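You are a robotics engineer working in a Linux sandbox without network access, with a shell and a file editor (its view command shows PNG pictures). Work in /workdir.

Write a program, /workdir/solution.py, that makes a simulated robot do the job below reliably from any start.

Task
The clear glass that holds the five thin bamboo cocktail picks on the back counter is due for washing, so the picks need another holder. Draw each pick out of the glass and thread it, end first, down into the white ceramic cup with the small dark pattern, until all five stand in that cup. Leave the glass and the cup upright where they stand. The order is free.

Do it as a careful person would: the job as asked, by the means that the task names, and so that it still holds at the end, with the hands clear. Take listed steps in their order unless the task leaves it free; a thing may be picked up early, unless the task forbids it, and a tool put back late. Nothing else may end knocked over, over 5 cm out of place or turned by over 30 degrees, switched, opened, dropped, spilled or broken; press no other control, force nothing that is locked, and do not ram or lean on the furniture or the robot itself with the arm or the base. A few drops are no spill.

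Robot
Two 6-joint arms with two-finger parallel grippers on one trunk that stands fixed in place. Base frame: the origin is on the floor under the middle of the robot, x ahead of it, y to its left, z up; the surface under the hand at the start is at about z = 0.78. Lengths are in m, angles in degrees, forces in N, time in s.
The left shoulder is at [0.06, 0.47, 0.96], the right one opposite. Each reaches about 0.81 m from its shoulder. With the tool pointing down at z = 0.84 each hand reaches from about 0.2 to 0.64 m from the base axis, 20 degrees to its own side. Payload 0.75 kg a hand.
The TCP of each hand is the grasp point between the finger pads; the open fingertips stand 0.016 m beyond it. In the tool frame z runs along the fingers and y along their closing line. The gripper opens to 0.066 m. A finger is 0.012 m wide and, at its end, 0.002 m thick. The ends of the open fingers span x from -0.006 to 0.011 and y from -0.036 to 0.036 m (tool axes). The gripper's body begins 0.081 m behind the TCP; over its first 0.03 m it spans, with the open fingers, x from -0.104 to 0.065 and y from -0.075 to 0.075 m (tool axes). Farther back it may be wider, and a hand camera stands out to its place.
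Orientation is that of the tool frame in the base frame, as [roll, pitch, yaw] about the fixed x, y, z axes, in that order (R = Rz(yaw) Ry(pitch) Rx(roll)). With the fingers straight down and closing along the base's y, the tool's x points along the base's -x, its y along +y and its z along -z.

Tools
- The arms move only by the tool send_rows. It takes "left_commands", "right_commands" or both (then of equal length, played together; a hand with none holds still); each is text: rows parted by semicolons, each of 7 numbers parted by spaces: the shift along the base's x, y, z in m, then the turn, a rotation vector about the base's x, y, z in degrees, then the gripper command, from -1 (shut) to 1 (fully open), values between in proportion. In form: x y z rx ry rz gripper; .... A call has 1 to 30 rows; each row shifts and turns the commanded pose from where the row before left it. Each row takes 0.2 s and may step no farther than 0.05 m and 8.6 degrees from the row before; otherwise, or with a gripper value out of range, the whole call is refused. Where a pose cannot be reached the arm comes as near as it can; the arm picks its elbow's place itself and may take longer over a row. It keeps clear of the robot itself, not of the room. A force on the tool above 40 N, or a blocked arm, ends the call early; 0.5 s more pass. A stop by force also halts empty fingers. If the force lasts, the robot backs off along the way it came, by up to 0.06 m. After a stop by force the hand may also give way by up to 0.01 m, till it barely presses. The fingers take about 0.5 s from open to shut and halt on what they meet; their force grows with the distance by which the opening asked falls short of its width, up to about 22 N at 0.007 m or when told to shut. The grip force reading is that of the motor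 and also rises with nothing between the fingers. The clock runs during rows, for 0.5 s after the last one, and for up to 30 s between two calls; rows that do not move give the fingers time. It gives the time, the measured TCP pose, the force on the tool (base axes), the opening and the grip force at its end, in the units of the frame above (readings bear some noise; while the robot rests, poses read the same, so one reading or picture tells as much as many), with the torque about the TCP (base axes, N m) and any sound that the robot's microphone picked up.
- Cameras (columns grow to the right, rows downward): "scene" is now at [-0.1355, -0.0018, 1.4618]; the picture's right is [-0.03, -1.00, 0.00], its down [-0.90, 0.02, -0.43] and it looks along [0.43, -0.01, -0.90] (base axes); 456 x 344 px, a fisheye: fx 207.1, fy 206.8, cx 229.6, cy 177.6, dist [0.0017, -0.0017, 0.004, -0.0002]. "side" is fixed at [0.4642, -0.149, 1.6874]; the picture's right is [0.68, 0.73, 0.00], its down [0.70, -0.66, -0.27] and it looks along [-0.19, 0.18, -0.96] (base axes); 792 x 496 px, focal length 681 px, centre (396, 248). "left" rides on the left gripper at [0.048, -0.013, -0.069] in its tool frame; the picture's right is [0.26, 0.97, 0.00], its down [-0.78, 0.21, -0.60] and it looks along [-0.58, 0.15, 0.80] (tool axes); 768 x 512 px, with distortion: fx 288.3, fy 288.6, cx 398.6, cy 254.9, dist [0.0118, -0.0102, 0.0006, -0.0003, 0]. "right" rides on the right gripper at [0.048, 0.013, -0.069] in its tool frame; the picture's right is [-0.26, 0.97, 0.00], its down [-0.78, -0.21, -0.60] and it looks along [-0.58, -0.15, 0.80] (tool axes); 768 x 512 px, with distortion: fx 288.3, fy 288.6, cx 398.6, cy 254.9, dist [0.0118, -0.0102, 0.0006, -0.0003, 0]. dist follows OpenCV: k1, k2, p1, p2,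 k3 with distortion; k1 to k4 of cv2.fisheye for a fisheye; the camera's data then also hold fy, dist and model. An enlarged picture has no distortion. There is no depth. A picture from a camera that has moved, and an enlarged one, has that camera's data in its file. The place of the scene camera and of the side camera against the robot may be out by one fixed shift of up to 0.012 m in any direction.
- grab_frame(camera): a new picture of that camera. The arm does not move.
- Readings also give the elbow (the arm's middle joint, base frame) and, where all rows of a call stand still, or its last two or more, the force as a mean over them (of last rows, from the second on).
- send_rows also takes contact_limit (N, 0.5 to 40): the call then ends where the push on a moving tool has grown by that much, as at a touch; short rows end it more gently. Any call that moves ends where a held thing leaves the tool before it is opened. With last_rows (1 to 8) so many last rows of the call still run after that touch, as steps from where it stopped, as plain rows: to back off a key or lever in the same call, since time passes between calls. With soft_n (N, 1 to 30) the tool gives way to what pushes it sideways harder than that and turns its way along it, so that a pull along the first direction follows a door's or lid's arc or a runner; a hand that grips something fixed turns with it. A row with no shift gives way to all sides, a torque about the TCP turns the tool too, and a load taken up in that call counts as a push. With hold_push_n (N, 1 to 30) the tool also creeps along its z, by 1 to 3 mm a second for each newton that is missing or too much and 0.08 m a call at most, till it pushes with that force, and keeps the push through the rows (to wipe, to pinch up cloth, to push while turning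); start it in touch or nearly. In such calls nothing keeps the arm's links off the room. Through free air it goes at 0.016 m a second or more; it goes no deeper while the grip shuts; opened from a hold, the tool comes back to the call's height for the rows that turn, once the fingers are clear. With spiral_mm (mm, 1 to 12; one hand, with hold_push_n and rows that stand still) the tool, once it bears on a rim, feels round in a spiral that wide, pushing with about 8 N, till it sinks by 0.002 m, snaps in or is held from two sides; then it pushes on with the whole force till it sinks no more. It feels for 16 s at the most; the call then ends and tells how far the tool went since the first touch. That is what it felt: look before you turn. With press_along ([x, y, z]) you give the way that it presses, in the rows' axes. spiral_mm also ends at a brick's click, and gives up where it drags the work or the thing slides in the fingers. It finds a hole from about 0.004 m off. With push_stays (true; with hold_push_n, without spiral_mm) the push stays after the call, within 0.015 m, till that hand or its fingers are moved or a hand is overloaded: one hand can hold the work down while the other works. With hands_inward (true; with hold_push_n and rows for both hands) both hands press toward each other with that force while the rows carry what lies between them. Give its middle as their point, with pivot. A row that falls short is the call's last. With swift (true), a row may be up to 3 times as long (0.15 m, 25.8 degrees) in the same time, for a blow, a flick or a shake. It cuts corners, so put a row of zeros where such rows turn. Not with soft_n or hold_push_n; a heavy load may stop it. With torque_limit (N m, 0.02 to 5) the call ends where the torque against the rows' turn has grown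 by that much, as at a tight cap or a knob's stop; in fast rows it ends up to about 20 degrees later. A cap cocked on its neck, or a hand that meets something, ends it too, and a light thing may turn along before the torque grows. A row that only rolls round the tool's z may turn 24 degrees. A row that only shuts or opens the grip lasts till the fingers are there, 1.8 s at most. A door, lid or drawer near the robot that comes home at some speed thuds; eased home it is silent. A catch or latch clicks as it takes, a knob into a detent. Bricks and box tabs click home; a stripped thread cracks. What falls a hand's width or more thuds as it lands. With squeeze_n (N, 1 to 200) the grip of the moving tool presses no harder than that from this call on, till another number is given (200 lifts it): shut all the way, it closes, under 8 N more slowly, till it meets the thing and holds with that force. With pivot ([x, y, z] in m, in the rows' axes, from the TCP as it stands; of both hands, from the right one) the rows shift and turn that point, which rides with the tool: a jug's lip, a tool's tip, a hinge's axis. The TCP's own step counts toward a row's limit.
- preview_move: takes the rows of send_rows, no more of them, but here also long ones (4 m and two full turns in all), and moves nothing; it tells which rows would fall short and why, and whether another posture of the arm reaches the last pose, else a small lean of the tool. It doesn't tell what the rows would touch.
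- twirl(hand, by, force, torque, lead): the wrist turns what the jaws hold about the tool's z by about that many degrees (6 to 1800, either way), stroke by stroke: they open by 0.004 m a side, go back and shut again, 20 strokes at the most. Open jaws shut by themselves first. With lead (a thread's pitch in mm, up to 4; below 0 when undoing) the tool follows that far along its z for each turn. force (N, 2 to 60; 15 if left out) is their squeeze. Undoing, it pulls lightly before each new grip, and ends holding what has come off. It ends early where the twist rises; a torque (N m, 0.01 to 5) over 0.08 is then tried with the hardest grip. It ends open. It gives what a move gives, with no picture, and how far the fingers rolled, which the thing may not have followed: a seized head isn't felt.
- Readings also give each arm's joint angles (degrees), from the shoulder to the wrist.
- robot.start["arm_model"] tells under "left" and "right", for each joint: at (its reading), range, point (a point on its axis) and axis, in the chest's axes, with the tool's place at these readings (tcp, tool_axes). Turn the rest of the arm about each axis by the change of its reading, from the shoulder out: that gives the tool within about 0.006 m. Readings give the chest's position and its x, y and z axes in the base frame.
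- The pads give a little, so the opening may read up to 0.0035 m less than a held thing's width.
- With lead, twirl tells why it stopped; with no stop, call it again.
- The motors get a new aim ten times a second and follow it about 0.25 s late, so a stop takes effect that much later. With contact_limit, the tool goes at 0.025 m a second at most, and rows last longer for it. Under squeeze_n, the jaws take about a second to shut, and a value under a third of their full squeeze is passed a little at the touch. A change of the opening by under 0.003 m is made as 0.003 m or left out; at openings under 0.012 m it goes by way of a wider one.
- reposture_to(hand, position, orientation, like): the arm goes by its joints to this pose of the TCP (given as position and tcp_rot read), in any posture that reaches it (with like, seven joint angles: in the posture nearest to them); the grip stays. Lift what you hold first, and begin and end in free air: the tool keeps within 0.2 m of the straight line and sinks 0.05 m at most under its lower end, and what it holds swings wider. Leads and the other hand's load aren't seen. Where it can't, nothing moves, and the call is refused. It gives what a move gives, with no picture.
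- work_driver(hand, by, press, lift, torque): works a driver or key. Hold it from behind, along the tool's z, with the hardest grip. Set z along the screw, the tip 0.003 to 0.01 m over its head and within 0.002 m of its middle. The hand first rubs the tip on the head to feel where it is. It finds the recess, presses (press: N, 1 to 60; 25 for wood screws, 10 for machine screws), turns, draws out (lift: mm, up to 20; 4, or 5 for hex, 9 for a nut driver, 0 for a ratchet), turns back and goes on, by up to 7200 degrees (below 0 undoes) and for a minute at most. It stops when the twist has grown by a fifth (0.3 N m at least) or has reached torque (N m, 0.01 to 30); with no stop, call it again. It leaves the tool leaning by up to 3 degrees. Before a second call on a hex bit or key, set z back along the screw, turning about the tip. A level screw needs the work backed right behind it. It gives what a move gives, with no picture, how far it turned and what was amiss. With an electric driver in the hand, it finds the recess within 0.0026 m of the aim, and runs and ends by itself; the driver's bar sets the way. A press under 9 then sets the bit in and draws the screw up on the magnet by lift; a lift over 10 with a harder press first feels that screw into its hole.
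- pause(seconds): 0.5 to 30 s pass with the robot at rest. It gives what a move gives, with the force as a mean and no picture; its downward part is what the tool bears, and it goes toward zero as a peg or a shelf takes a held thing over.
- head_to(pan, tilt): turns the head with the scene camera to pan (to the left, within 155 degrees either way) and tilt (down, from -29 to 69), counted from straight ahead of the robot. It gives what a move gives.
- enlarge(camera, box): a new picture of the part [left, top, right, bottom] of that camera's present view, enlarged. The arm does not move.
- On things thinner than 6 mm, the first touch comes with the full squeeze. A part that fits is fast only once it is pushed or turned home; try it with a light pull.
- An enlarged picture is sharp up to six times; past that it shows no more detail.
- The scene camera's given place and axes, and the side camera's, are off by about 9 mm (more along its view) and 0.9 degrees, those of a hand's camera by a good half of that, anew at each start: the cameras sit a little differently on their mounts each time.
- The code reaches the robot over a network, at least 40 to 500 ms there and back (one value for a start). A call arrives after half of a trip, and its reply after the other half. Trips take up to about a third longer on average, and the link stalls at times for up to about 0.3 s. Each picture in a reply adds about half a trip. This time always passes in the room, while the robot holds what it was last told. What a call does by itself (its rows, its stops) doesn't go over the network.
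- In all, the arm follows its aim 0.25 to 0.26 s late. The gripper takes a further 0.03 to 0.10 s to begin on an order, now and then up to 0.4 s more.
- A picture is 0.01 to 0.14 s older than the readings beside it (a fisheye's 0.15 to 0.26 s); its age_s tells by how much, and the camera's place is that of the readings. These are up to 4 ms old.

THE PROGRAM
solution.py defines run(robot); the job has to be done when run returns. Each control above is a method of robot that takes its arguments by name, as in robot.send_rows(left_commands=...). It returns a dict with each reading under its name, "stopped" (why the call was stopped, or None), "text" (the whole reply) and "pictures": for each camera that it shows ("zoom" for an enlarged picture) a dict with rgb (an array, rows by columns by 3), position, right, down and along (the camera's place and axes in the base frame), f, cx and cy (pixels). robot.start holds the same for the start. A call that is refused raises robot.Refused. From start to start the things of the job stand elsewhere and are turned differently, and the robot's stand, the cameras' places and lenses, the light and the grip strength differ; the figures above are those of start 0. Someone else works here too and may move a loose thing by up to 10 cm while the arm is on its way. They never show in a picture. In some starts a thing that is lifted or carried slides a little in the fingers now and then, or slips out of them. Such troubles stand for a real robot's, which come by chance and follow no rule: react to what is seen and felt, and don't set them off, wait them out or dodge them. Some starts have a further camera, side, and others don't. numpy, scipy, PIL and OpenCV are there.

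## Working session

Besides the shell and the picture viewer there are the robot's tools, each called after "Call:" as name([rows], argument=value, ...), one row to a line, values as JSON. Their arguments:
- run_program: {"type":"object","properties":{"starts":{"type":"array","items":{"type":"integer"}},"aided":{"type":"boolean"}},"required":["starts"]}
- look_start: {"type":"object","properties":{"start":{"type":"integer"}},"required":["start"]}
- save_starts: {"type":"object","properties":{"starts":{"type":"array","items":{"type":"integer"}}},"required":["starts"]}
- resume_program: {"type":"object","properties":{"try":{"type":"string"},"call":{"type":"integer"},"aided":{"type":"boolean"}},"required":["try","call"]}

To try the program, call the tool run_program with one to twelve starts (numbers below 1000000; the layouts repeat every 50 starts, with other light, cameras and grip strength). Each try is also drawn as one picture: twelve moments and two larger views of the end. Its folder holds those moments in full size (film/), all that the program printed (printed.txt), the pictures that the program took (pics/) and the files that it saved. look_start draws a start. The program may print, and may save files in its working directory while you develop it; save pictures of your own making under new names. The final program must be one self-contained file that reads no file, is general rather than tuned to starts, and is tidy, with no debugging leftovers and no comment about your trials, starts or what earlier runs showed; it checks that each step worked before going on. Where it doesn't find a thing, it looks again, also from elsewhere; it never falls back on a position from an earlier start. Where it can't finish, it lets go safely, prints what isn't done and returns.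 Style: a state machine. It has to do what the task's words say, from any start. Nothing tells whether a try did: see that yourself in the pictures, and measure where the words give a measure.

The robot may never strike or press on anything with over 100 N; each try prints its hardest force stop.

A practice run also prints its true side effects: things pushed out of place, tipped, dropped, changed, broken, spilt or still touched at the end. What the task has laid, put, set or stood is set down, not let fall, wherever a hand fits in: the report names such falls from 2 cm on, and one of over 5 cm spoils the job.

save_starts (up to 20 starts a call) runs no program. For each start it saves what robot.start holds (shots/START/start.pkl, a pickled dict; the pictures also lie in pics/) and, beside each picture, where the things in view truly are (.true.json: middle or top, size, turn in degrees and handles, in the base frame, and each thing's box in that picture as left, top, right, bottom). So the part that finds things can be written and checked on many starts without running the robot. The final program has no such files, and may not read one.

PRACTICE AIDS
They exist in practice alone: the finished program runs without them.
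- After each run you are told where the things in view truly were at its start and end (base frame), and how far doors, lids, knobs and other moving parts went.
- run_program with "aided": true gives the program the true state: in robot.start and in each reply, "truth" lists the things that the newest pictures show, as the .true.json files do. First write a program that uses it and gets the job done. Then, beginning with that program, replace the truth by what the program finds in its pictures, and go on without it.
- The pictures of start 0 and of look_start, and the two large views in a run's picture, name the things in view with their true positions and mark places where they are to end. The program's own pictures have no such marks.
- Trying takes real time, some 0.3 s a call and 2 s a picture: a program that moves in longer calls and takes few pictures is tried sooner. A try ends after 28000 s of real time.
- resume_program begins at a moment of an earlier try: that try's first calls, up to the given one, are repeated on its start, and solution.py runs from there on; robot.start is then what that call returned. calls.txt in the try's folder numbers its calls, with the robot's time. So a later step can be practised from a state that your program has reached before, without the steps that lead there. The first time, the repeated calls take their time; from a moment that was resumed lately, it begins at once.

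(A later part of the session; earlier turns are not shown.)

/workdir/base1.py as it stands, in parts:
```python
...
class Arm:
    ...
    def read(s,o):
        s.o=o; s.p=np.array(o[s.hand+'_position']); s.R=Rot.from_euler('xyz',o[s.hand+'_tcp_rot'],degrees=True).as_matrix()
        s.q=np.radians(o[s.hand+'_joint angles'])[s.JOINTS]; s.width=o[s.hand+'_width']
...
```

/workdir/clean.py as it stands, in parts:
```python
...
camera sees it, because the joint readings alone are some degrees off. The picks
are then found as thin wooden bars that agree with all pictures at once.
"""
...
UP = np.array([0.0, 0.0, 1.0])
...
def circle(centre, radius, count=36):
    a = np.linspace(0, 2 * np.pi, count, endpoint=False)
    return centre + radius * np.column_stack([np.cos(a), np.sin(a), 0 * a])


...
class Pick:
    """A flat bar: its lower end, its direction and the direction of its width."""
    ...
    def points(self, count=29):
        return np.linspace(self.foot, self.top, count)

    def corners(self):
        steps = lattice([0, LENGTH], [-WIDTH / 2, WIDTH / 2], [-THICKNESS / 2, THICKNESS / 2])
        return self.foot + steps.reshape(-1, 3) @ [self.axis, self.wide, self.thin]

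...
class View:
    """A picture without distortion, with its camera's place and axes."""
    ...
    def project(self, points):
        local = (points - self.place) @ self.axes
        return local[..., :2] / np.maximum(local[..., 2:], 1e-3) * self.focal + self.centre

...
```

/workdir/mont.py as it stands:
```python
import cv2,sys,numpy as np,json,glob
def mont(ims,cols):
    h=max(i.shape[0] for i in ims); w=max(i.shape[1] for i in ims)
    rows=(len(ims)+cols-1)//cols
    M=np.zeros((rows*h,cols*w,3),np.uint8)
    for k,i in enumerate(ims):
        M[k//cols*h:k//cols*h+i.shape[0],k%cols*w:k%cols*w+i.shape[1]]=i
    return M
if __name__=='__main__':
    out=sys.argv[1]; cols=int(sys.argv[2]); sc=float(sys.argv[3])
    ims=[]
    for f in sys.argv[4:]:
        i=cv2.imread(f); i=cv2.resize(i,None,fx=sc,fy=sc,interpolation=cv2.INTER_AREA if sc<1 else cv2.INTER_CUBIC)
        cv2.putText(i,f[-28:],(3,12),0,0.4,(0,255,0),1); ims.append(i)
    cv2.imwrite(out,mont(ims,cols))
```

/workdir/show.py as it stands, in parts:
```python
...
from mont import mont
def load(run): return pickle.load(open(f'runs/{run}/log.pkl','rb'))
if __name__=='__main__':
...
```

```bash
cd /workdir && cut -c1-210 runs/008_start2/log.txt | grep -v cpu | head -150
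```

```text
SET_UP
   #2 t3 left move True [0.32, 0.36, 1.1] lean 12 err [-2.6  0.7  4.4] [-0.7  0.7 -0.1] sag [-0.4 -0.1 -0.5  0.6  0.8 -0.3] w 0.0661
   #3 t6 right move True [0.32, -0.36, 1.1] lean 12 err [ 0.4 -1.4  4.1] [0.6 0.7 0.2] sag [-0.6  0.2 -0.7  0.6  0.7 -0.6] w 0.0661
   #5 t8 left move True [0.27, 0.149, 1.04] lean 18 err [ 2.7 -0.1 -3.2] [ 0.2  0.2 -0.2] sag [-0.7  0.2 -0.5  0.8  0.6 -0.8] w 0.0661
   mount [ 47.  -12.5 -70.1] 0.89
   #6 locate left True [46] off [ 7.9  3.1 12. ] twist [-2.4 -1.4 -2. ]
   #7 t11 left move True [0.339, 0.206, 1.04] lean 18 err [-0.4 -4.9 -1.4] [ 0.1  0.2 -0.2] sag [-0.3  0.7 -0.8  0.7  0.6 -0.5] w 0.0661
   mount [ 47.  -12.5 -70.1] 0.88
   #8 locate left True [254] off [ 3.   9.2 12.3] twist [-1.4 -3.5 -1.5]
   #9 t14 left move True [0.32, 0.36, 1.1] lean 12 err [-0.7  2.3  4.6] [-0.7 -0.8  0.1] sag [-0.6  0.1 -0.8  0.9  0.6 -0.8] w 0.0661
   #10 t17 right move True [0.36, 0.025, 1.04] lean 18 err [-4.3  3.9 -9.3] [-0.7  1.1  0. ] sag [-0.3  0.9 -0.9  0.9  0.9 -0.3] w 0.0661
   mount [ 54.5  13.3 -76.3] 0.86
   #11 locate right True [298] off [ 2.2 13.5  1.5] twist [-0.4 -1.4  1.4]
   #12 t19 right move True [0.28, 0.065, 1.04] lean 18 err [-2.5 -0.4 -8.1] [-0.4  0.2  0.2] sag [-0.2  0.7  0.1  0.9  0.2 -0.3] w 0.0661
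   mount [ 54.5  13.3 -76.6] 0.88
   #13 locate right True [219] off [ 0.3 14.6  1.9] twist [-0.4 -1.5  1.5]
   #14 t24 right move True [0.32, -0.36, 1.1] lean 12 err [-1.7 -4.1  7. ] [ 0.2 -0.7 -0.1] sag [-0.7  0.2 -0.2  1.   0.7 -0.7] w 0.0661
RECOGNISE
  cup [363.8 111.2 885. ] glass [372.6  -7.8 885. ] snap 0
     out  top[397 -28 928] tilt 5 az -54
     out  top[407   0 927] tilt 7 az 13
     out  top[376 -45 927] tilt 8 az -76
     out  top[357  24 927] tilt 7 az 121
     out  top[386  23 927] tilt 7 az 65
   truth [('bambo', [349, 10, 858], 7), ('patte', [352, 103, 832], 0), ('bambo', [371, 10, 858], 7), ('bambo', [385, -7, 858], 7), ('bambo', [380, -29, 858], 7), ('bambo', [360, -39, 858], 8)]
CHOOSE
  chose left top[357  24 927] tilt 7 az 121 depth 0.014 inhand 17 misalign 0 yaw 5 clear 8.4
APPROACH
   #16 t29 left move True [0.349, 0.034, 1.02] lean 23 err [ -2.5   0.1 -10.1] [ 0.9  0.5 -0.3] sag [-0.5  0.4 -0.3  1.   0.3 -0.9] w 0.0177
   #17 t31 left move True [0.349, 0.034, 0.956] lean 23 err [-4.3  0.9 -3. ] [ 0.4  0.4 -0.2] sag [-0.4  0.4  0.2  1.1  0.3 -0.9] w 0.0177
   #18 locate left True [188] off [ 4.8 -4.7  9.6] twist [-2.6 -3.7 -1.4]
   support [100.   0.] snap 1
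   target True top[357  23 927] tilt 6 az 124 miss [ 5.7  9.8 32. ]
   #19 t33 left move True [0.359, 0.02, 0.918] lean 23 err [-1.1  2.2 -4. ] [ 0.3  0.1 -0.4] sag [-0.4  0.3  0.6  1.2 -0.  -1.3] w 0.0177
   #20 locate left True [115] off [ 4.9 -4.8  8.6] twist [-2.6 -3.6 -1.6]
   support [88.  8.] snap 2
   target True top[357  24 927] tilt 7 az 121 miss [-3.9 -0.2 -3.7]
   #21 t35 left move True [0.359, 0.021, 0.918] lean 23 err [-0.4  0.2 -3. ] [0.  0.2 0. ] sag [-0.4  0.5  0.8  1.3 -0.2 -1.3] w 0.0177
   #22 locate left True [122] off [ 5.1 -4.9  8.9] twist [-2.6 -3.7 -1.6]
   support [68. 28.] snap 3
   target False top[357  24 927] tilt 7 az 120 miss [-1.2  0.1 -2.4]
SURVEY
   #23 t38 left move True [0.347, 0.037, 1.04] lean 23 err [ 1.9 -3.3  3.5] [-0.3 -0.1  0.5] sag [-0.4  0.8 -0.1  1.2  0.2 -0.9] w 0.0136
   #24 t39 left move True [0.288, 0.042, 1.04] lean 18 err [ 2.9 -0.1  1.2] [-0.1 -0.3  0.2] sag [-0.5  0.9 -0.4  1.1  0.2 -0.9] w 0.0658
   #25 locate left True [422] off [ 3.  -5.7 10.3] twist [-2.7 -3.6 -1.1]
   #26 t42 left move True [0.401, 0.125, 1.04] lean 18 err [0.8 1.7 0.8] [ 0.1 -0.1  0. ] sag [-0.6  0.8 -0.4  1.   0.3 -1. ] w 0.0658
   #27 locate left True [470] off [ 9.9  0.6 10.1] twist [-1.6 -4.2 -0.7]
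   #28 t45 left move True [0.32, 0.36, 1.1] lean 12 err [-0.8  3.2  3.3] [-0.2 -0.6  0.2] sag [-0.9  0.4 -0.3  1.   0.3 -1.2] w 0.0658
   #29 t48 right move True [0.408, -0.018, 1.04] lean 18 err [-0.7  3.2 -6.4] [-0.1  0.5  0. ] sag [-0.6  0.7 -0.2  1.1  0.5 -0.6] w 0.0661
   #30 locate right True [377] off [10.8  8.3  5.7] twist [-1.3 -1.6  1.6]
   #31 t51 right move True [0.288, 0.053, 1.04] lean 18 err [-1.7  1.7 -1.8] [ 0.1 -0.   0.5] sag [-0.5  0.7 -0.   1.2  0.2 -0.8] w 0.0661
   #32 locate right True [249] off [6.8 9.6 3.8] twist [-1.  -1.8  1.6]
   #33 t54 right move True [0.32, -0.36, 1.1] lean 12 err [-0.5 -1.7  6. ] [ 0.3 -0.7 -0.1] sag [-0.7  0.4 -0.4  1.3  0.5 -0.9] w 0.0661
RECOGNISE
  cup [363.8 111.2 885. ] glass [372.2  -9.2 885. ] snap 4
     out  top[387  23 927] tilt 7 az 65
     out  top[406   2 927] tilt 7 az 18
     out  top[360 -45 923] tilt 15 az -137
     out  top[408 -31 917] tilt 23 az -44
     out  top[332   7 919] tilt 20 az 140
   truth [('bambo', [375, -17, 853], 24), ('patte', [352, 103, 832], 0), ('bambo', [371, 10, 858], 7), ('bambo', [385, -7, 858], 7), ('bambo', [360, -37, 856], 15), ('bambo', [339, -14, 854], 22)]
CHOOSE
  chose left top[360 -45 923] tilt 15 az -137 depth 0.014 inhand 21 misalign 10 yaw 19 clear 9.7
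APPROACH
   #35 t60 left move True [0.345, -0.039, 1.02] lean 26 err [-5.2 -3.4 -3.7] [ 0.2  0.1 -0.2] sag [-0.5  0.6 -0.3  0.9  0.3 -0.9] w 0.0177
   #36 t62 left move True [0.345, -0.039, 0.956] lean 25 err [-4.   1.3 -7.9] [ 0.5  0.3 -0.2] sag [-0.4  0.5  0.7  1.  -0.3 -0.7] w 0.0177
   #37 locate left True [175] off [ 2.  -9.2  8.8] twist [-2.8 -3.1 -2.4]
   support [84.  8.] snap 5
   target True top[360 -44 923] tilt 15 az -136 miss [-2.6 18.6 40.4]
   #38 t64 left move True [0.365, -0.043, 0.915] lean 25 err [-1.3 -0.5  3. ] [-0.5 -0.2 -0.1] sag [-0.3  0.1  1.1  0.9 -0.6 -0.5] w 0.0177
   #39 locate left True [104] off [ 2.7 -8.9  8.2] twist [-2.8 -3.  -2.7]
   support [ 0. 60.] snap 6
   target False top[359 -44 924] tilt 14 az -139 miss [ 0.6 -0.3  1.8]
SURVEY
   #40 t67 left move True [0.343, -0.038, 1.04] lean 27 err [ 0.3 -1.1 -2.1] [ 0.  -0.   0.1] sag [-0.3  0.3  1.   0.9 -0.7 -0.4] w 0.0139
   #41 t69 left move True [0.267, 0.138, 1.04] lean 18 err [1.4 0.2 4.2] [-0.1 -0.5 -0.2] sag [-0.3  0.2  0.7  0.7 -0.5 -0.6] w 0.0658
   #42 locate left True [270] off [ 4.  -1.9 12.6] twist [-2.5 -3.5 -1.4]
   #43 t71 left move True [0.315, 0.174, 1.04] lean 18 err [-1.9  0.4  2.5] [-0.2  0.4  0.1] sag [-0.3 -0.   0.6  0.9 -0.1 -0.5] w 0.0658
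   #44 locate left True [248] off [ 7.8  2.  10.2] twist [-1.9 -4.1 -0.8]
   #45 t74 left move True [0.32, 0.36, 1.1] lean 12 err [2.2 0.3 8.3] [-0.3 -0.8  0.2] sag [-0.4 -0.1 -0.2  0.8  0.2 -0.4] w 0.0658
   #46 t77 right move True [0.328, -0.076, 1.04] lean 18 err [-2.2  2.6 -4.9] [-0.7  0.5  0.1] sag [-0.4  0.8 -0.5  1.2  0.6 -0.7] w 0.0661
   #47 locate right True [346] off [9.4 5.9 6.1] twist [-1.1 -1.6  1.8]
   #48 t79 right move True [0.276, -0.046, 1.04] lean 18 err [-1.1 -2.9 -3.9] [-0.2 -0.1  0.1] sag [-0.4  0.6  0.2  1.1  0.2 -0.7] w 0.0661
   #49 locate right True [347] off [7.4 7.  5.4] twist [-1.  -1.7  1.8]
   #50 t83 right move True [0.32, -0.36, 1.1] lean 12 err [-0.3  0.2  8.4] [ 0.3 -1.  -0.1] sag [-0.3  0.2 -0.4  1.   0.5 -0.5] w 0.0661
RECOGNISE
  cup [363.8 111.2 885. ] glass [375.9  -5.8 885. ] snap 7
     out  top[407   4 927] tilt 6 az 28
     out  top[409 -30 917] tilt 23 az -41
     out  top[385 -48 920] tilt 19 az -83
     out  top[394  20 927] tilt 6 az 43
     out  top[332   4 919] tilt 20 az 141
   truth [('bambo', [376, -18, 853], 24), ('patte', [352, 103, 832], 0), ('bambo', [375, 8, 858], 8), ('bambo', [386, -6, 858], 8), ('bambo', [369, -30, 855], 20), ('bambo', [340, -16, 854], 22)]
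CHOOSE
  chose left top[332   4 919] tilt 20 az 141 depth 0.014 inhand 9 misalign 10 yaw 22 clear 10.1
APPROACH
   #52 t88 left move True [0.322, 0.017, 1.02] lean 28 err [-2.6 -1.7 -8. ] [ 0.9  0.8 -0.5] sag [-0.3  0.5 -0.3  1.1  0.4 -0.7] w 0.018
   #53 t90 left move True [0.322, 0.017, 0.956] lean 28 err [-1.6  2.7 -3.5] [ 0.7  0.7 -0.5] sag [-0.4  0.5 -0.1  1.6  0.7 -1.4] w 0.018
   #54 locate left True [142] off [ 2.3 -5.1 10.1] twist [-2.9 -3.3 -1.8]
   support [96.  0.] snap 8
   target True top[332   4 919] tilt 20 az 143 miss [ 2.4 10.3 47. ]
   #55 t92 left move True [0.336, -0.001, 0.912] lean 28 err [-2.   0.7  0.1] [-0.1  0.3 -0.3] sag [-0.4  0.4  0.2  1.9  0.6 -1.7] w 0.018
   #56 locate left True [94] off [ 2.3 -6.2  9.1] twist [-3.  -3.2 -2.1]
   support [96.  4.] snap 9
   target True top[332   4 919] tilt 20 az 143 miss [-0.   2.4 -0.4]
   #57 t94 left move True [0.337, -0.001, 0.912] lean 28 err [ 0.5 -0.2 -0.8] [-0.1 -0.  -0.2] sag [-0.5  0.4  0.2  2.   0.4 -1.9] w 0.018
   #58 locate left True [97] off [ 1.8 -6.2  9.4] twist [-3.  -3.2 -2.2]
   support [96.  4.] snap 10
   target True top[332   4 919] tilt 20 az 142 miss [-0.   0.3 -0.6]
CLOSE
   #59 grip 0.0 -> 0.0017 31.5
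   #60 t99 left move True [0.314, 0.017, 1.069] lean 28 err [ 2.6 -2.8 -0.7] [ 0.2 -0.3  0.6] sag [-0.4  0.9 -0.5  1.6  0.7 -1.5] w 0.0017
CARRY
   goal top[377  85 931] tilt 8 az -66 foot [ 5.2 -8. ] lean 4 clear 19.4
   #61 t102 left move True [0.381, 0.073, 1.076] lean 7 err [1.6 0.9 1.7] [-0.1 -1.   1.4] sag [-0.3  0.6 -0.1  1.1  0.3 -0.7] w 0.0017
   #62 locate left True [252] off [ 8.8 -2.8 10.1] twist [-2.2 -4.  -0.9]
   held [-2.9  0.9  0.5] [ 0.6  0.5 -0.1] snap 11
THREAD
   goal top[377  85 931] tilt 8 az -66 foot [ 5.2 -8. ] lean 3 clear 19.5
   #64 t106 left move True [0.379, 0.084, 0.92] lean 3 err [0.3 2.7 0.5] [ 0.1 -0.5 -0.1] sag [-0.3  0.3  0.4  0.8 -0.1 -0.7] w 0.0017
   #65 locate left False [34, 35] off [ 8.8 -2.8 10.1] twist [-2.2 -4.  -0.9]
   release top[377  88 931] tilt 8 az -69 foot [  6.5  -5.1 792.4]
   #67 grip 0.014 -> 0.0139 0.1
SURVEY
   #68 t111 left move True [0.376, 0.086, 1.04] lean 3 err [-0.6 -0.1 -0.5] [-0.1 -0.1  0.2] sag [-0.3  0.1  0.8  0.8 -0.3 -0.6] w 0.0139
   #69 t113 left move True [0.286, 0.09, 1.04] lean 18 err [-0.2  0.8  0.7] [0.2 0.4 0.1] sag [-0.4  0.1  0.6  0.9 -0.  -0.6] w 0.0658
   #70 locate left True [363] off [ 3.7 -3.8 11.3] twist [-2.7 -3.7 -1.2]
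   #71 t115 left move True [0.358, 0.144, 1.04] lean 18 err [ 2.6 -2.2  1.4] [0.2 0.1 0.1] sag [-0.4  0.6 -0.2  0.9  0.4 -0.5] w 0.0658
   #72 locate left True [413] off [ 8.7  0.9 10.1] twist [-1.8 -4.1 -0.7]
   #73 t118 left move True [0.32, 0.36, 1.1] lean 12 err [-2.7  1.1  3.5] [-0.3 -0.7  0.1] sag [-0.3 -0.  -0.   0.9  0.4 -0.5] w 0.0658
   #74 t121 right move True [0.368, -0.039, 1.04] lean 18 err [ 2.  -0.6 -8.2] [-0.7  0.8  0.1] sag [-0.5  0.8 -0.5  1.2  0.7 -0.8] w 0.0661
   #75 locate right True [340] off [10.5  7.1  5.4] twist [-1.2 -1.6  1.7]
   #76 t124 right move True [0.29, 0.007, 1.04] lean 18 err [-0.7  0.9 -6.2] [0.1 0.  0.3] sag [-0.4  0.8  0.2  1.3 -0.  -0.9] w 0.0661
   #77 locate right True [296] off [7.  8.3 4.5] twist [-1.  -1.7  1.8]
   #78 t127 right move True [0.32, -0.36, 1.1] lean 12 err [-2.  -7.   8.8] [ 0.3 -1.  -0.6] sag [-1.2  0.1 -0.1  1.3  0.4 -1.3] w 0.0661
RECOGNISE
  cup [365.  111.2 885. ] glass [376.1  -4.8 885. ] snap 12
     out  top[410 -31 916] tilt 24 az -41
     out  top[394  20 927] tilt 8 az 44
     out  top[383 -47 920] tilt 20 az -86
     CUP  top[384  75 923] tilt 16 az -63
     out  top[407   4 927] tilt 8 az 28
   truth [('bambo', [376, -18, 853], 24), ('patte', [352, 103, 832], 0), ('bambo', [375, 8, 858], 8), ('bambo', [386, -6, 858], 8), ('bambo', [369, -30, 855], 20), ('bambo', [363, 83, 855], 16)]
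CHOOSE
  chose left top[383 -47 920] tilt 20 az -86 depth 0.014 inhand 37 misalign 10 yaw 18 clear 9.3
APPROACH
   #80 t133 left move True [0.364, -0.038, 1.02] lean 27 err [-3.  -4.  -4.7] [-0.1 -0.  -0.3] sag [-0.1  0.2  0.1  0.8  0.  -0.3] w 0.0177
   #81 t135 left move True [0.364, -0.038, 0.956] lean 25 err [-0.4  1.1 -6.5] [ 0.6  0.2 -0.1] sag [-0.1  0.4  0.6  0.8 -0.2 -0.3] w 0.0177
   #82 locate left True [202] off [ 3.2 -8.9  9.3] twist [-2.8 -3.2 -2.3]
   support [100.   0.] snap 13
```

```bash
cd /workdir && cat > snap.py <<'EOF'
import sys,pickle,glob,json
exec(open('/workdir/clean.py').read())
from mont import mont
np.set_printoptions(precision=1,suppress=True,linewidth=200)
def rundir(r): return sorted(glob.glob('/workdir/runs/*%s'%r))[-1]
def loadrun(r):
    d=rundir(r); L=pickle.load(open(d+'/log.pkl','rb')); L['dir']=d; return L
def picture(L,call):
    name,kw,rec=L['rec'][call-1]; k=list(rec['pictures'])[0]; p=dict(rec['pictures'][k])
    f=sorted(glob.glob(L['dir']+'/pics/%03d_%s.png'%(call+1,k)))
    p['rgb']=cv2.imread(f[0])[:,:,::-1].copy(); return p
def views(L,k):
    out=[]
    for call,place,axes,hid in L['snap'][k]['views']:
        p=picture(L,call); v=View(p); v.place,v.axes=place,axes; v.hidden=np.unpackbits(hid)[:v.wood.size].reshape(v.wood.shape)>0; v.pic=p; v.call=call; out.append(v)
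    return out
def picks_of(L,k): return [Pick(*p) for p in L['snap'][k]['picks']]
COL=[(0,255,0),(255,100,0),(255,0,255),(255,255,0),(0,0,255),(255,255,255),(0,255,255)]*3
def draw(v,picks,cup=None,size=(380,380),zoom=None,text='',focus=None):
    pic=v.pic; K=np.vstack([np.column_stack([np.diag(v.focal),v.centre]),UP])
    im=(cv2.undistort(pic['rgb'],K,np.array(pic['dist'],float)) if 'dist' in pic else pic['rgb'])[:,:,::-1].copy()
    im[v.hidden]=im[v.hidden]*0.7+np.array([40,0,0])
    pts=np.vstack([p.points(3) for p in picks]+([circle(cup,0.041,8)] if cup is not None else [])) if focus is None else focus
    q=np.clip(v.project(pts),0,[im.shape[1],im.shape[0]]); lo,hi=q.min(0)-15,q.max(0)+15; z=zoom or min(size[0]/(hi[0]-lo[0]),size[1]/(hi[1]-lo[1]),4); c=(lo+hi)/2
    M=np.array([[z,0,size[0]/2-z*c[0]],[0,z,size[1]/2-z*c[1]]]); im=cv2.warpAffine(im,M,size,flags=cv2.INTER_CUBIC)
    T=lambda X:(np.clip(v.project(X)*z+M[:,2],-4000,4000)*16).astype(np.int32)
    for p,col in zip(picks,COL): cv2.polylines(im,[cv2.convexHull(T(p.corners()))],True,col,1,cv2.LINE_AA,4)
    if cup is not None: cv2.polylines(im,[T(circle(cup,0.0385))],True,(0,0,255),1,cv2.LINE_AA,4)
    cv2.putText(im,text,(3,14),0,0.45,(0,255,0),1); return im
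if __name__=='__main__':
    L=loadrun(sys.argv[1]); ims=[]
    for k in map(int,sys.argv[3:]):
        for v in views(L,k): ims.append(draw(v,picks_of(L,k),L['snap'][k]['cup'],(310,310),text='%d %s #%d'%(k,L['snap'][k]['tag'],v.call)))
    cv2.imwrite('/workdir/v/a.png',mont(ims,int(sys.argv[2])))
EOF
ls runs/008_start2/pics | head -20; head -12 runs/008_start2/calls.txt
```

```text
000_left.json
000_left.png
000_right.json
000_right.png
000_scene.json
000_scene.png
000_side.json
000_side.png
005_zoom.json
005_zoom.png
007_left.json
007_left.png
010_left.json
010_left.png
014_right.json
014_right.png
016_right.json
016_right.png
019_zoom.json
019_zoom.png
1 1.3 s head_to
2 3.2 s send_rows
3 5.6 s send_rows
4 5.8 s enlarge
5 8.1 s send_rows
6 8.3 s grab_frame
7 10.6 s send_rows
8 10.8 s grab_frame
9 13.8 s send_rows
10 16.8 s send_rows
11 16.9 s grab_frame
12 19.2 s send_rows
```

```bash
cd /workdir && python3 - <<'EOF'
s=open('snap.py').read()
s=s.replace('''    f=sorted(glob.glob(L['dir']+'/pics/%03d_%s.png'%(call+1,k)))
''','''    if 'files' not in L:
        fs=sorted((f for f in glob.glob(L['dir']+'/pics/*.png') if '/000_' not in f),key=lambda f:int(f.split('/')[-1].split('_')[0])); L['files']=dict(zip([i+1 for i,r in enumerate(L['rec']) if r[2]['pictures']],fs))
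    f=[L['files'][call]]
''')
open('snap.py','w').write(s)
EOF
python3 snap.py 008_start2 5 0 1 2 3 5 6 4; grep -E "truth|RECOG|grip|chose|CUP|out  |held|release" runs/008_start21/log.txt | cut -c1-260 | head -75
```

```text
RECOGNISE
     out  top[487 -95 928] tilt 4 az 59
     out  top[ 507 -117  927] tilt 8 az 13
     out  top[ 473 -160  927] tilt 6 az -95
     out  top[ 499 -145  927] tilt 6 az -40
     out  top[458 -94 927] tilt 6 az 116
   truth [('bambo', [449, -90, 858], 7), ('patte', [523, -11, 832], 0), ('bambo', [471, -90, 858], 7), ('bambo', [485, -107, 858], 7), ('bambo', [480, -129, 858], 7), ('bambo', [460, -139, 858], 8), ('water', [460, -113, 833], 0)]
  chose right top[ 473 -160  927] tilt 6 az -95 depth 0.014 inhand 29 misalign 10 yaw 51 clear 9.1
   #21 grip 0.0 -> 0.0022 21.0
   held [-3.4 -1.9 -4.6] [-0.7 -0.1 -6. ] snap 3
   release top[503 -16 930] tilt 9 az 174 foot [  8.1 -23.2 792.1]
   #29 grip 0.014 -> 0.014 0.1
RECOGNISE
     out  top[ 507 -117  927] tilt 7 az 14
     out  top[ 500 -146  927] tilt 6 az -44
     out  top[458 -94 927] tilt 7 az 116
     out  top[488 -94 927] tilt 7 az 63
     CUP  top[497 -15 922] tilt 17 az 170
   truth [('bambo', [449, -90, 858], 7), ('patte', [523, -11, 832], 0), ('bambo', [471, -90, 858], 7), ('bambo', [485, -107, 858], 7), ('bambo', [480, -129, 858], 7), ('bambo', [499, -5, 856], 13), ('water', [460, -113, 833], 0)]
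  chose right top[458 -94 927] tilt 7 az 116 depth 0.014 inhand 29 misalign 80 yaw 10 clear 9.2
   #47 grip 0.0 -> 0.0061 20.8
   held [ 0.6 -1.3 -0.5] [ 0.5  0.6 -0.4] snap 7
   release top[521 -50 926] tilt 8 az -118 foot [ -5.3 -11.  787.3]
   #55 grip 0.014 -> 0.014 0.0
RECOGNISE
     out  top[ 507 -117  927] tilt 7 az 13
     out  top[ 500 -146  927] tilt 7 az -42
     out  top[488 -94 927] tilt 6 az 65
     CUP  top[494 -15 913] tilt 27 az 173
     CUP  top[508 -57 899] tilt 38 az -120
   truth [('bambo', [516, -14, 845], 35), ('patte', [523, -11, 832], 0), ('bambo', [471, -90, 858], 7), ('bambo', [485, -107, 858], 7), ('bambo', [480, -129, 858], 7), ('bambo', [499, -5, 856], 13), ('water', [460, -113, 833], 0)]
  chose right top[488 -94 927] tilt 6 az 65 depth 0.014 inhand 29 misalign 10 yaw 10 clear 6.2
   #73 grip 0.0 -> 0.0022 21.3
   held [-0.3 -2.2 -3.7] [-2.1 -0.5 -2.7] snap 11
   release top[542 -44 929] tilt 7 az -58 foot [ -1.5  -7.7 789.7]
   #81 grip 0.014 -> 0.014 0.1
RECOGNISE
     out  top[ 507 -117  927] tilt 7 az 13
     out  top[ 500 -146  927] tilt 7 az -38
     CUP  top[534 -66 923] tilt 15 az -81
     CUP  top[492 -14 913] tilt 27 az 169
     CUP  top[495 -32 902] tilt 35 az 176
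   truth [('bambo', [516, -14, 845], 35), ('patte', [523, -11, 832], 0), ('bambo', [519, -37, 856], 13), ('bambo', [485, -107, 858], 7), ('bambo', [480, -129, 858], 7), ('bambo', [499, -5, 856], 13), ('water', [460, -113, 833], 0)]
  chose right top[ 507 -117  927] tilt 7 az 13 depth 0.014 inhand 29 misalign 10 yaw 44 clear 6.9
   #99 grip 0.0 -> 0.0022 20.9
   held [-1.  -1.6 -1.6] [-0.9 -0.3 -1.7] snap 15
   release top[539 -12 930] tilt 0 az 155 foot [  5.9   9.7 790.4]
   #107 grip 0.014 -> 0.014 0.1
RECOGNISE
     out  top[ 500 -145  927] tilt 7 az -37
     CUP  top[537 -65 923] tilt 15 az -78
     out  top[510 -27 877] tilt 51 az 163
     CUP  top[493 -31 916] tilt 24 az -176
   truth [('bambo', [511, -24, 851], 26), ('patte', [523, -11, 832], 0), ('bambo', [521, -37, 856], 13), ('bambo', [512, -11, 846], 33), ('bambo', [480, -129, 858], 7), ('bambo', [499, -14, 855], 17), ('water', [460, -113, 833], 0)]
  chose right top[ 500 -145  927] tilt 7 az -37 depth 0.014 inhand 29 misalign 10 yaw 58 clear 16.4
   #127 grip 0.0 -> 0.0022 20.7
   held [-1.9 -2.  -2.6] [ 0.3  0.2 -3.8] snap 20
   release top[508  -6 928] tilt 11 az 152 foot [  9.4   6.1 790.4]
   #135 grip 0.014 -> 0.014 0.0
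RECOGNISE
     CUP  top[537 -64 924] tilt 13 az -80
     out  top[494 -30 901] tilt 36 az -152
     out  top[503 -49 897] tilt 39 az -164
     CUP  top[495 -21 909] tilt 30 az 168
   truth [('bambo', [512, -24, 851], 26), ('patte', [523, -11, 832], 0), ('bambo', [521, -37, 856], 13), ('bambo', [513, -12, 846], 34), ('bambo', [498, -12, 855], 16), ('bambo', [499, -20, 856], 13), ('water', [460, -113, 833], 0)]
  chose right top[494 -30 901] tilt 36 az -152 depth 0.004 inhand 13 misalign 10 yaw 13 clear -1.1
RECOGNISE
     CUP  top[502 -35 914] tilt 26 az -174
     CUP  top[536 -64 924] tilt 13 az -82
     CUP  top[507 -61 909] tilt 30 az -125
     out  top[499 -22 902] tilt 35 az 171
   truth [('bambo', [512, -24, 851], 26), ('patte', [523, -11, 832], 0), ('bambo', [521, -37, 856], 13), ('bambo', [513, -12, 846], 34), ('bambo', [498, -12, 855], 16), ('bambo', [499, -20, 856], 13), ('water', [460, -113, 833], 0)]
  chose right top[499 -22 902] tilt 35 az 171 depth 0.004 inhand 9 misalign 80 yaw 60 clear 2.3
RECOGNISE
     CUP  top[538 -65 924] tilt 14 az -77
```

View /workdir/v/a.png

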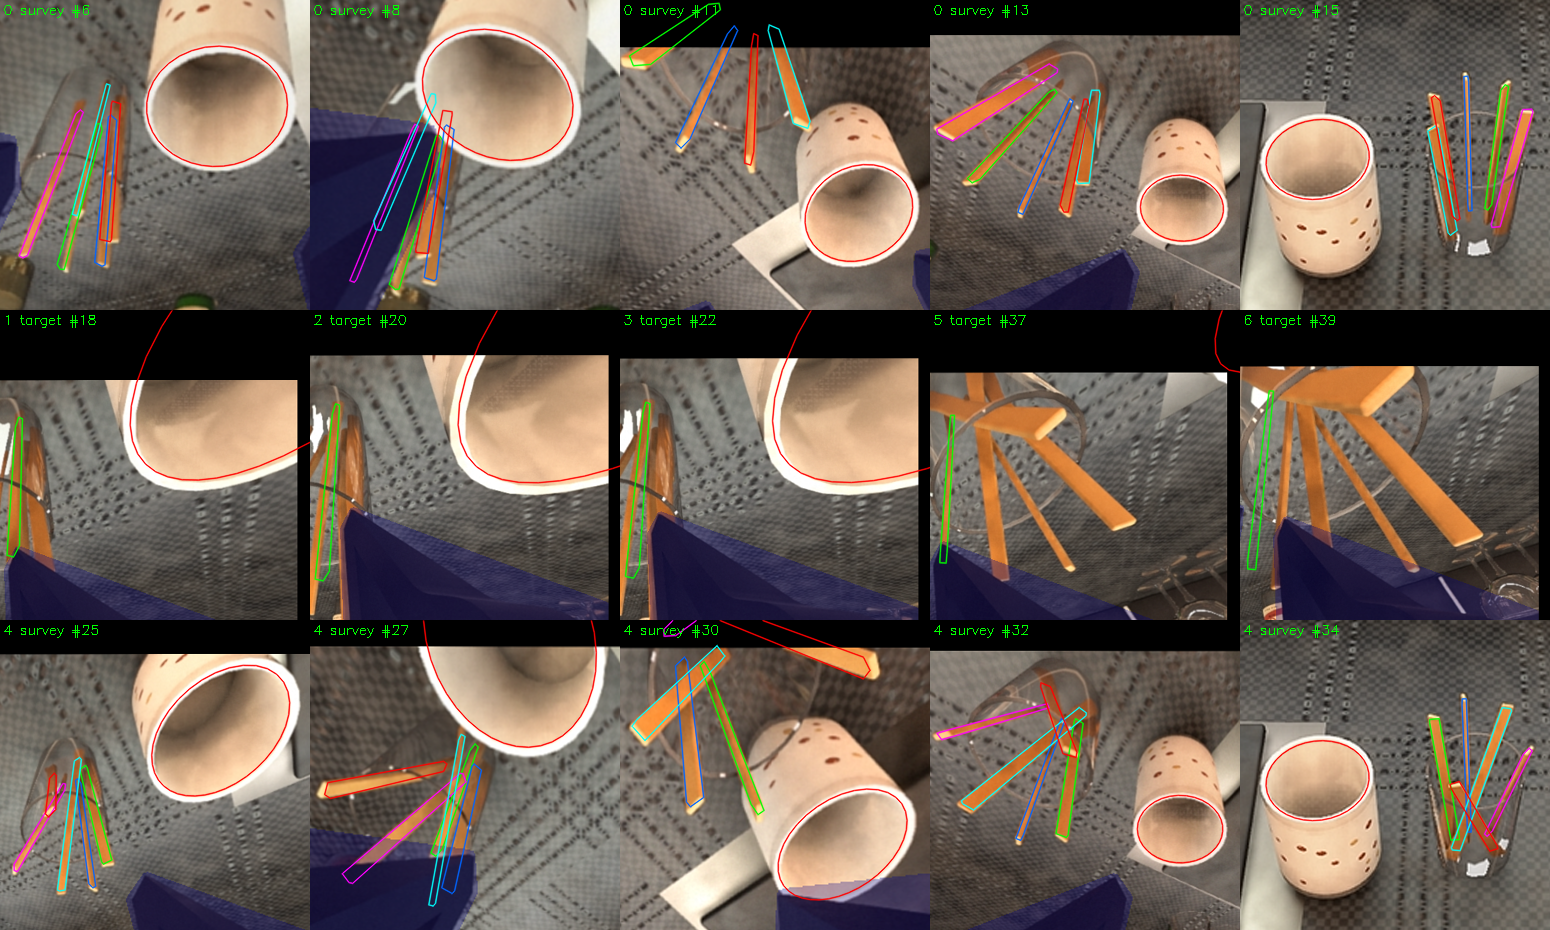

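```bash
cd /workdir && grep -vE "cpu|\[0.32, -?0.36|1.04\] lean 18|support" runs/008_start2/log.txt | awk '/^SURVEY/{s=1} /^RECOG/{s=0} !(s&&/locate/)' | sed 's/ sag .*\] w/ w/' | cut -c1-200 | sed -n '100,260p'
```

```text
APPROACH
   #80 t133 left move True [0.364, -0.038, 1.02] lean 27 err [-3.  -4.  -4.7] [-0.1 -0.  -0.3] w 0.0177
   #81 t135 left move True [0.364, -0.038, 0.956] lean 25 err [-0.4  1.1 -6.5] [ 0.6  0.2 -0.1] w 0.0177
   #82 locate left True [202] off [ 3.2 -8.9  9.3] twist [-2.8 -3.2 -2.3]
   target True top[386 -48 919] tilt 20 az -81 miss [-1.5 14.6 44.7]
   #83 t137 left move True [0.387, -0.045, 0.912] lean 25 err [ 0.4  0.5 -1. ] [-0.3 -0.1 -0.4] w 0.0177
   #84 locate left True [99] off [ 3.9 -8.9  8.5] twist [-2.7 -3.3 -2.5]
   target True top[387 -48 919] tilt 20 az -81 miss [-0.8 -0.7 -1.7]
CLOSE
   #85 grip 0.0 -> 0.0017 32.0
   #86 t143 left move True [0.379, -0.051, 1.075] lean 36 err [ 3.4 -1.5 -6.3] [0.  0.2 0.3] w 0.0017
CARRY
   goal top[387 125 931] tilt 6 az 25 foot [9.1 8.1] lean 39 clear 14.3
   #87 t145 left move True [0.403, 0.129, 1.076] lean 39 err [-2.7  1.   2.9] [ 0.1  0.3 -0.5] w 0.0017
   #88 locate left True [359] off [ -8.5 -12.9  13.3] twist [-1.  -4.4  0.3]
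   held [-18.2   0.6 -34.1] [-19.8   1.2 -32.8] snap 15
   goal top[377 120 931] tilt 6 az -9 foot [-2.6 10.7] lean 34 clear 6.5
   #90 t149 left move True [0.396, 0.113, 1.038] lean 34 err [ 1.5 -0.1  3.5] [-0.3 -0.6 -0.2] w 0.0017
   #91 locate left True [499] off [ 5.9 -1.7 14.3] twist [-1.7 -4.2 -1.7]
   held [ 4.6  2.2 23.6] [ 9.3  0.4 19.9] snap 16
   goal top[380 117 932] tilt 3 az -11 foot [6.5 7.2] lean 34 clear 12.5
   #93 t151 left move True [0.388, 0.113, 1.06] lean 34 err [ 0.2 -0.5  2.5] [-0.2 -0.2  0. ] w 0.0017
   #94 locate left True [504] off [ 4.4 -2.8 14.8] twist [-1.9 -4.2 -1.9]
   held [-5.4 -1.5 -2.2] [ 3.  -2.1 -8.1] snap 17
THREAD
   goal top[358 120 932] tilt 2 az -65 foot [-9.6 14. ] lean 31 clear 13.3
   #96 t156 left move True [0.363, 0.117, 0.901] lean 31 err [ 2.4 -3.8 16.6] [-1.5 -1.6 -0.8] w 0.0017
   #97 locate left True [91] off [ 1.5 -3.8 10.2] twist [-2.6 -3.3 -2.7]
   #99 t161 left move True [0.365, 0.112, 1.055] lean 31 err [ 0.3 -0.8 -8. ] [1.  0.9 0.3] w 0.0017
CARRY
   goal top[233 192 932] tilt 2 az -65 foot [-9.6 14. ] lean 31 clear 15.0
   #100 t163 left move True [0.24, 0.182, 1.055] lean 31 err [-1.4  2.5  0.5] [0.2 0.2 0.3] w 0.0017
   #101 locate left True [244] off [ 0.1 -0.6 14.5] twist [-2.8 -3.5 -1.8]
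   held [ 2.  -0.7 -3. ] [-8.   2.1  4.2] snap 18
   goal top[370 119 931] tilt 5 az -30 foot [-6. 14.] lean 33 clear 12.3
   #103 t167 left move True [0.379, 0.112, 1.054] lean 33 err [ 0.9  1.2 -5.1] [0.6 0.5 0.3] w 0.0017
   #104 locate left True [450] off [ 7.3  0.6 13.4] twist [-1.8 -4.3 -0.8]
   held [-7.6  1.3 -3.2] [-2.5 -1.2 -7. ] snap 19
THREAD
   goal top[382 122 929] tilt 11 az 15 foot [-9.3  3.8] lean 24 clear 12.5
   #106 t174 left move True [0.376, 0.119, 0.891] lean 24 err [ 5.9  1.9 15.7] [-1.1 -3.  -0.5] w 0.0017
   #107 locate left False [0, 11] off [ 7.3  0.6 13.4] twist [-1.8 -4.3 -0.8]
   #109 t178 left move True [0.406, 0.127, 1.045] lean 24 err [-0.4 -5.6 -9.7] [ 0.9  0.4 -0.6] w 0.0017
CARRY
   goal top[249 180 930] tilt 9 az -74 foot [ 3.1 19.1] lean 26 clear 11.2
   #110 t182 left move True [0.255, 0.16, 1.046] lean 26 err [-1.9  1.2  1.5] [-0.   1.3 -0.4] w 0.0017
   #111 locate left True [227] off [ 3.6  0.1 12.4] twist [-2.5 -3.9 -0.8]
   held [23.6 -1.2  3.6] [ 7.8  0.3 16.7] snap 20
   goal top[383 122 931] tilt 8 az 2 foot [-1.1 10.3] lean 36 clear 11.8
   #113 t186 left move True [0.403, 0.122, 1.064] lean 36 err [-3.1 -3.5 -2.4] [-0.  -0.6 -0.4] w 0.0017
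   #114 locate left True [368] off [ 5.3 -5.2 12.6] twist [-1.6 -3.6 -2.9]
   held [-3.7  1.3  8.4] [ 6.4 -0.7 -0.5] snap 21
THREAD
   goal top[383 117 932] tilt 5 az -1 foot [7.9 6.4] lean 35 clear 12.3
   #116 t192 left move True [0.385, 0.114, 0.914] lean 35 err [-1.2  2.4 -2.2] [ 0.3  0.5 -0.1] w 0.0017
   #117 locate left True [75] off [ 3.  -2.6 10.7] twist [-2.3 -3.6 -2.5]
   release top[380 123 927] tilt 5 az 4 foot [  4.5  10.4 787.9]
   #119 grip 0.014 -> 0.0136 0.1
SURVEY
   #120 t197 left move True [0.36, 0.138, 1.04] lean 35 err [ 1.4 -2.5  4.9] [-0.2 -0.1  0. ] w 0.0136
RECOGNISE
  cup [363.8 111.2 885. ] glass [374.6  -6.9 885. ] snap 22
     out  top[407   4 927] tilt 8 az 25
     out  top[412 -28 912] tilt 27 az -39
     CUP  top[406  98 916] tilt 24 az -29
     out  top[393  20 927] tilt 6 az 51
     CUP  top[398  83 922] tilt 17 az -39
   truth [('bambo', [375, -14, 851], 28), ('patte', [352, 103, 832], 0), ('bambo', [375, 8, 858], 8), ('bambo', [386, -6, 858], 8), ('bambo', [370, 103, 853], 23), ('bambo', [369, 87, 855], 17)]
CHOOSE
  chose left top[393  20 927] tilt 6 az 51 depth 0.014 inhand 17 misalign 80 yaw 16 clear 8.9
APPROACH
   #132 t219 left move True [0.387, 0.026, 1.02] lean 18 err [-3.7 -0.8 -6.1] [ 0.4 -0.1  0.1] w 0.0177
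   #133 t221 left move True [0.387, 0.026, 0.957] lean 18 err [-5.4  1.4 -4.9] [ 0.5  0.4 -0. ] w 0.0177
   #134 locate left True [132] off [ 7.7 -4.3  8.1] twist [-2.2 -4.  -1. ]
   target True top[394  20 927] tilt 7 az 50 miss [-4.9  7.5 33.5]
   #135 t224 left move True [0.394, 0.016, 0.918] lean 18 err [ 0.4 -0.2 -2.1] [ 0.1 -0.2 -0.6] w 0.0177
   #136 locate left True [79] off [ 8.  -4.2  7.5] twist [-2.2 -4.  -1. ]
   target False top[394  20 927] tilt 8 az 44 miss [-0.2 -0.9 -2.5]
SURVEY
RECOGNISE
  cup [363.8 111.2 885. ] glass [384.8   1.5 885. ] snap 25
     out  top[397 -46 910] tilt 29 az -59
     out  top[409 -28 922] tilt 17 az -54
     CUP  top[406  98 916] tilt 24 az -29
     CUP  top[397  83 922] tilt 17 az -39
     out  top[397 -38 924] tilt 14 az -82
   truth [('bambo', [367, -23, 850], 30), ('patte', [352, 103, 832], 0), ('bambo', [383, -17, 855], 20), ('bambo', [381, -27, 856], 14), ('bambo', [370, 103, 853], 23), ('bambo', [369, 87, 855], 17)]
CHOOSE
  chose right top[397 -38 924] tilt 14 az -82 depth 0.004 inhand 25 misalign 40 yaw 10 clear 3.7
APPROACH
   #149 t249 right move True [0.389, -0.058, 1.02] lean 36 err [-6.7  3.  -7.7] [-0.7  0.8  0.6] w 0.0177
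   #150 t251 right move True [0.389, -0.058, 0.958] lean 36 err [-5.2 -2.1 -5.3] [-0.7  0.6  0.6] w 0.0177
   #151 locate right True [193] off [10.3  4.7  4. ] twist [-1.3 -1.6  1.9]
   target True top[396 -37 925] tilt 13 az -83 miss [-9.   3.8 40.6]
   #152 t254 right move True [0.396, -0.035, 0.926] lean 36 err [1.7 2.6 9.5] [ 1.3 -0.8  0.2] w 0.0177
   #153 locate right True [178] off [10.   5.8  3.4] twist [-1.4 -1.7  1.8]
   target False top[398 -38 924] tilt 13 az -81 miss [ 8.1 -3.6  4.8]
SURVEY
   #154 t257 right move True [0.386, -0.06, 1.04] lean 38 err [ 0.8 -0.1 -6.3] [-0.5  0.4 -0.6] w 0.0136
RECOGNISE
  cup [363.8 111.2 885. ] glass [374.8   8.7 885. ] snap 28
     CUP  top[406  98 916] tilt 23 az -30
     out  top[410 -18 920] tilt 20 az -49
     CUP  top[398  83 922] tilt 17 az -39
     out  top[396 -25 918] tilt 22 az -51
     out  top[400 -35 912] tilt 28 az -55
   truth [('bambo', [368, -13, 849], 30), ('patte', [352, 103, 832], 0), ('bambo', [382, -7, 855], 20), ('bambo', [382, -16, 856], 14), ('bambo', [370, 103, 853], 23), ('bambo', [369, 87, 855], 17)]
CHOOSE
  chose right top[410 -18 920] tilt 20 az -49 depth 0.014 inhand 5 misalign 20 yaw 20 clear 3.1
APPROACH
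   #166 t279 right move True [0.417, -0.027, 1.02] lean 21 err [-6.5  3.8 -9.8] [-1.1  0.3 -1. ] w 0.0177
   #167 t281 right move True [0.417, -0.027, 0.956] lean 21 err [ -1.2   2.7 -10.6] [-0.9  0.9  0.1] w 0.0177
   #168 locate right True [62] off [12.6  6.7  2.5] twist [-0.9 -1.4  1.7]
   target True top[410 -18 920] tilt 20 az -48 miss [ 1.9  5.7 34.9]
   #169 t284 right move True [0.409, -0.012, 0.911] lean 21 err [-1.6 -0.8 -5.2] [-0.6  0.4  0.3] w 0.0177
   #170 locate right False [36, 35] off [12.6  6.7  2.5] twist [-0.9 -1.4  1.7]
   target True top[410 -18 920] tilt 20 az -48 miss [-2.2  1.2 -4.9]
   #171 t286 right move True [0.409, -0.012, 0.911] lean 21 err [-0.9  1.5 -4.5] [-0.2  0.3 -0.2] w 0.0177
   #172 locate right False [36, 37] off [12.6  6.7  2.5] twist [-0.9 -1.4  1.7]
   target True top[411 -19 920] tilt 20 az -49 miss [-0.3 -0.5 -4.9]
   #173 t288 right move True [0.41, -0.012, 0.911] lean 21 err [0.  1.  0.7] [ 0. -0.  0.] w 0.0177
   #174 locate right False [37, 38] off [12.6  6.7  2.5] twist [-0.9 -1.4  1.7]
   target True top[411 -19 920] tilt 20 az -49 miss [ 0.8 -1.   0.2]
CLOSE
   #175 grip 0.0 -> 0.0017 32.6
   #176 t293 right move True [0.422, -0.041, 1.07] lean 23 err [ 1.6 -0.9  2.8] [ 0.3 -0.1 -0.3] w 0.0017
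CARRY
   goal top[349  83 928] tilt 14 az -107 foot [-4.4  3.5] lean 19 clear 16.0
   #177 t295 right move True [0.339, 0.047, 1.074] lean 22 err [ 0.1 -0.3  2.9] [0.3 0.2 0.3] w 0.0017
   #178 locate right True [313] off [8.2 9.7 5.5] twist [-1.  -1.8  1.4]
   held [-7.7 -3.3 22.6] [ 0.5 -1.4 22.2] snap 33
   goal top[349  83 928] tilt 14 az -107 foot [-4.4  3.5] lean 16 clear 25.3
   #180 t298 right move True [0.333, 0.036, 1.093] lean 21 err [ 0.1  3.  -2. ] [-0.3 -0.3 -0.2] w 0.0017
   #181 locate right True [323] off [7.8 9.1 6.4] twist [-1.  -1.7  1.5]
   held [  5.    1.8 -25.7] [  1.1   0.9 -25.5] snap 34
   goal top[349  83 928] tilt 14 az -107 foot [-4.4  3.5] lean 17 clear 13.2
   #183 t301 right move True [0.338, 0.047, 1.07] lean 21 err [-0.8 -1.8  1.7] [0.1 0.1 0. ] w 0.0017
   #184 locate right True [286] off [8.7 9.3 4.7] twist [-1.  -1.7  1.5]
   held [ 3.4  0.4 22.4] [ 1.2 -0.2 22.6] snap 35
   goal top[349  83 928] tilt 14 az -107 foot [-4.4  3.5] lean 18 clear 24.5
   #186 t303 right move True [0.336, 0.041, 1.092] lean 22 err [-1.4  1.3 -3.2] [-0.   0.1  0.2] w 0.0017
   #187 locate right True [331] off [8.  9.7 5.9] twist [-0.9 -1.8  1.5]
   held [ 0.3 -0.3 11.4] [ 1.   0.  11.4] snap 36
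THREAD
   goal top[349  83 928] tilt 14 az -107 foot [-4.4  3.5] lean 18 clear 26.0
   #189 t309 right move True [0.351, 0.083, 0.952] lean 18 err [-1.4 -0.6  1.3] [-0.2  0.   0.2] w 0.0017
   #190 locate right True [114] off [ 9.8  9.6 -0.2] twist [-1.1 -1.8  1.6]
   release top[350  82 923] tilt 13 az -107 foot [ -3.1   1.9 787.1]
   #192 grip 0.014 -> 0.0139 0.2
SURVEY
   #193 t314 right move True [0.347, 0.068, 1.04] lean 22 err [ 3.  -0.8 -2.3] [-0.2  0.1 -0.3] w 0.0139
RECOGNISE
  cup [363.8 111.2 885. ] glass [380.6   5.7 885. ] snap 37
     out  top[400 -27 924] tilt 14 az -71
     CUP  top[406  98 916] tilt 23 az -29
     out  top[400 -35 910] tilt 30 az -54
     CUP  top[398  83 921] tilt 18 az -38
     CUP  top[365  70 909] tilt 30 az -97
   truth [('bambo', [367, -13, 849], 30), ('patte', [352, 103, 832], 0), ('bambo', [352, 78, 855], 16), ('bambo', [382, -16, 856], 14), ('bambo', [370, 103, 853], 23), ('bambo', [369, 87, 855], 17)]
CHOOSE
  chose right top[400 -27 924] tilt 14 az -71 depth 0.004 inhand 25 misalign 50 yaw 16 clear 4.0
```

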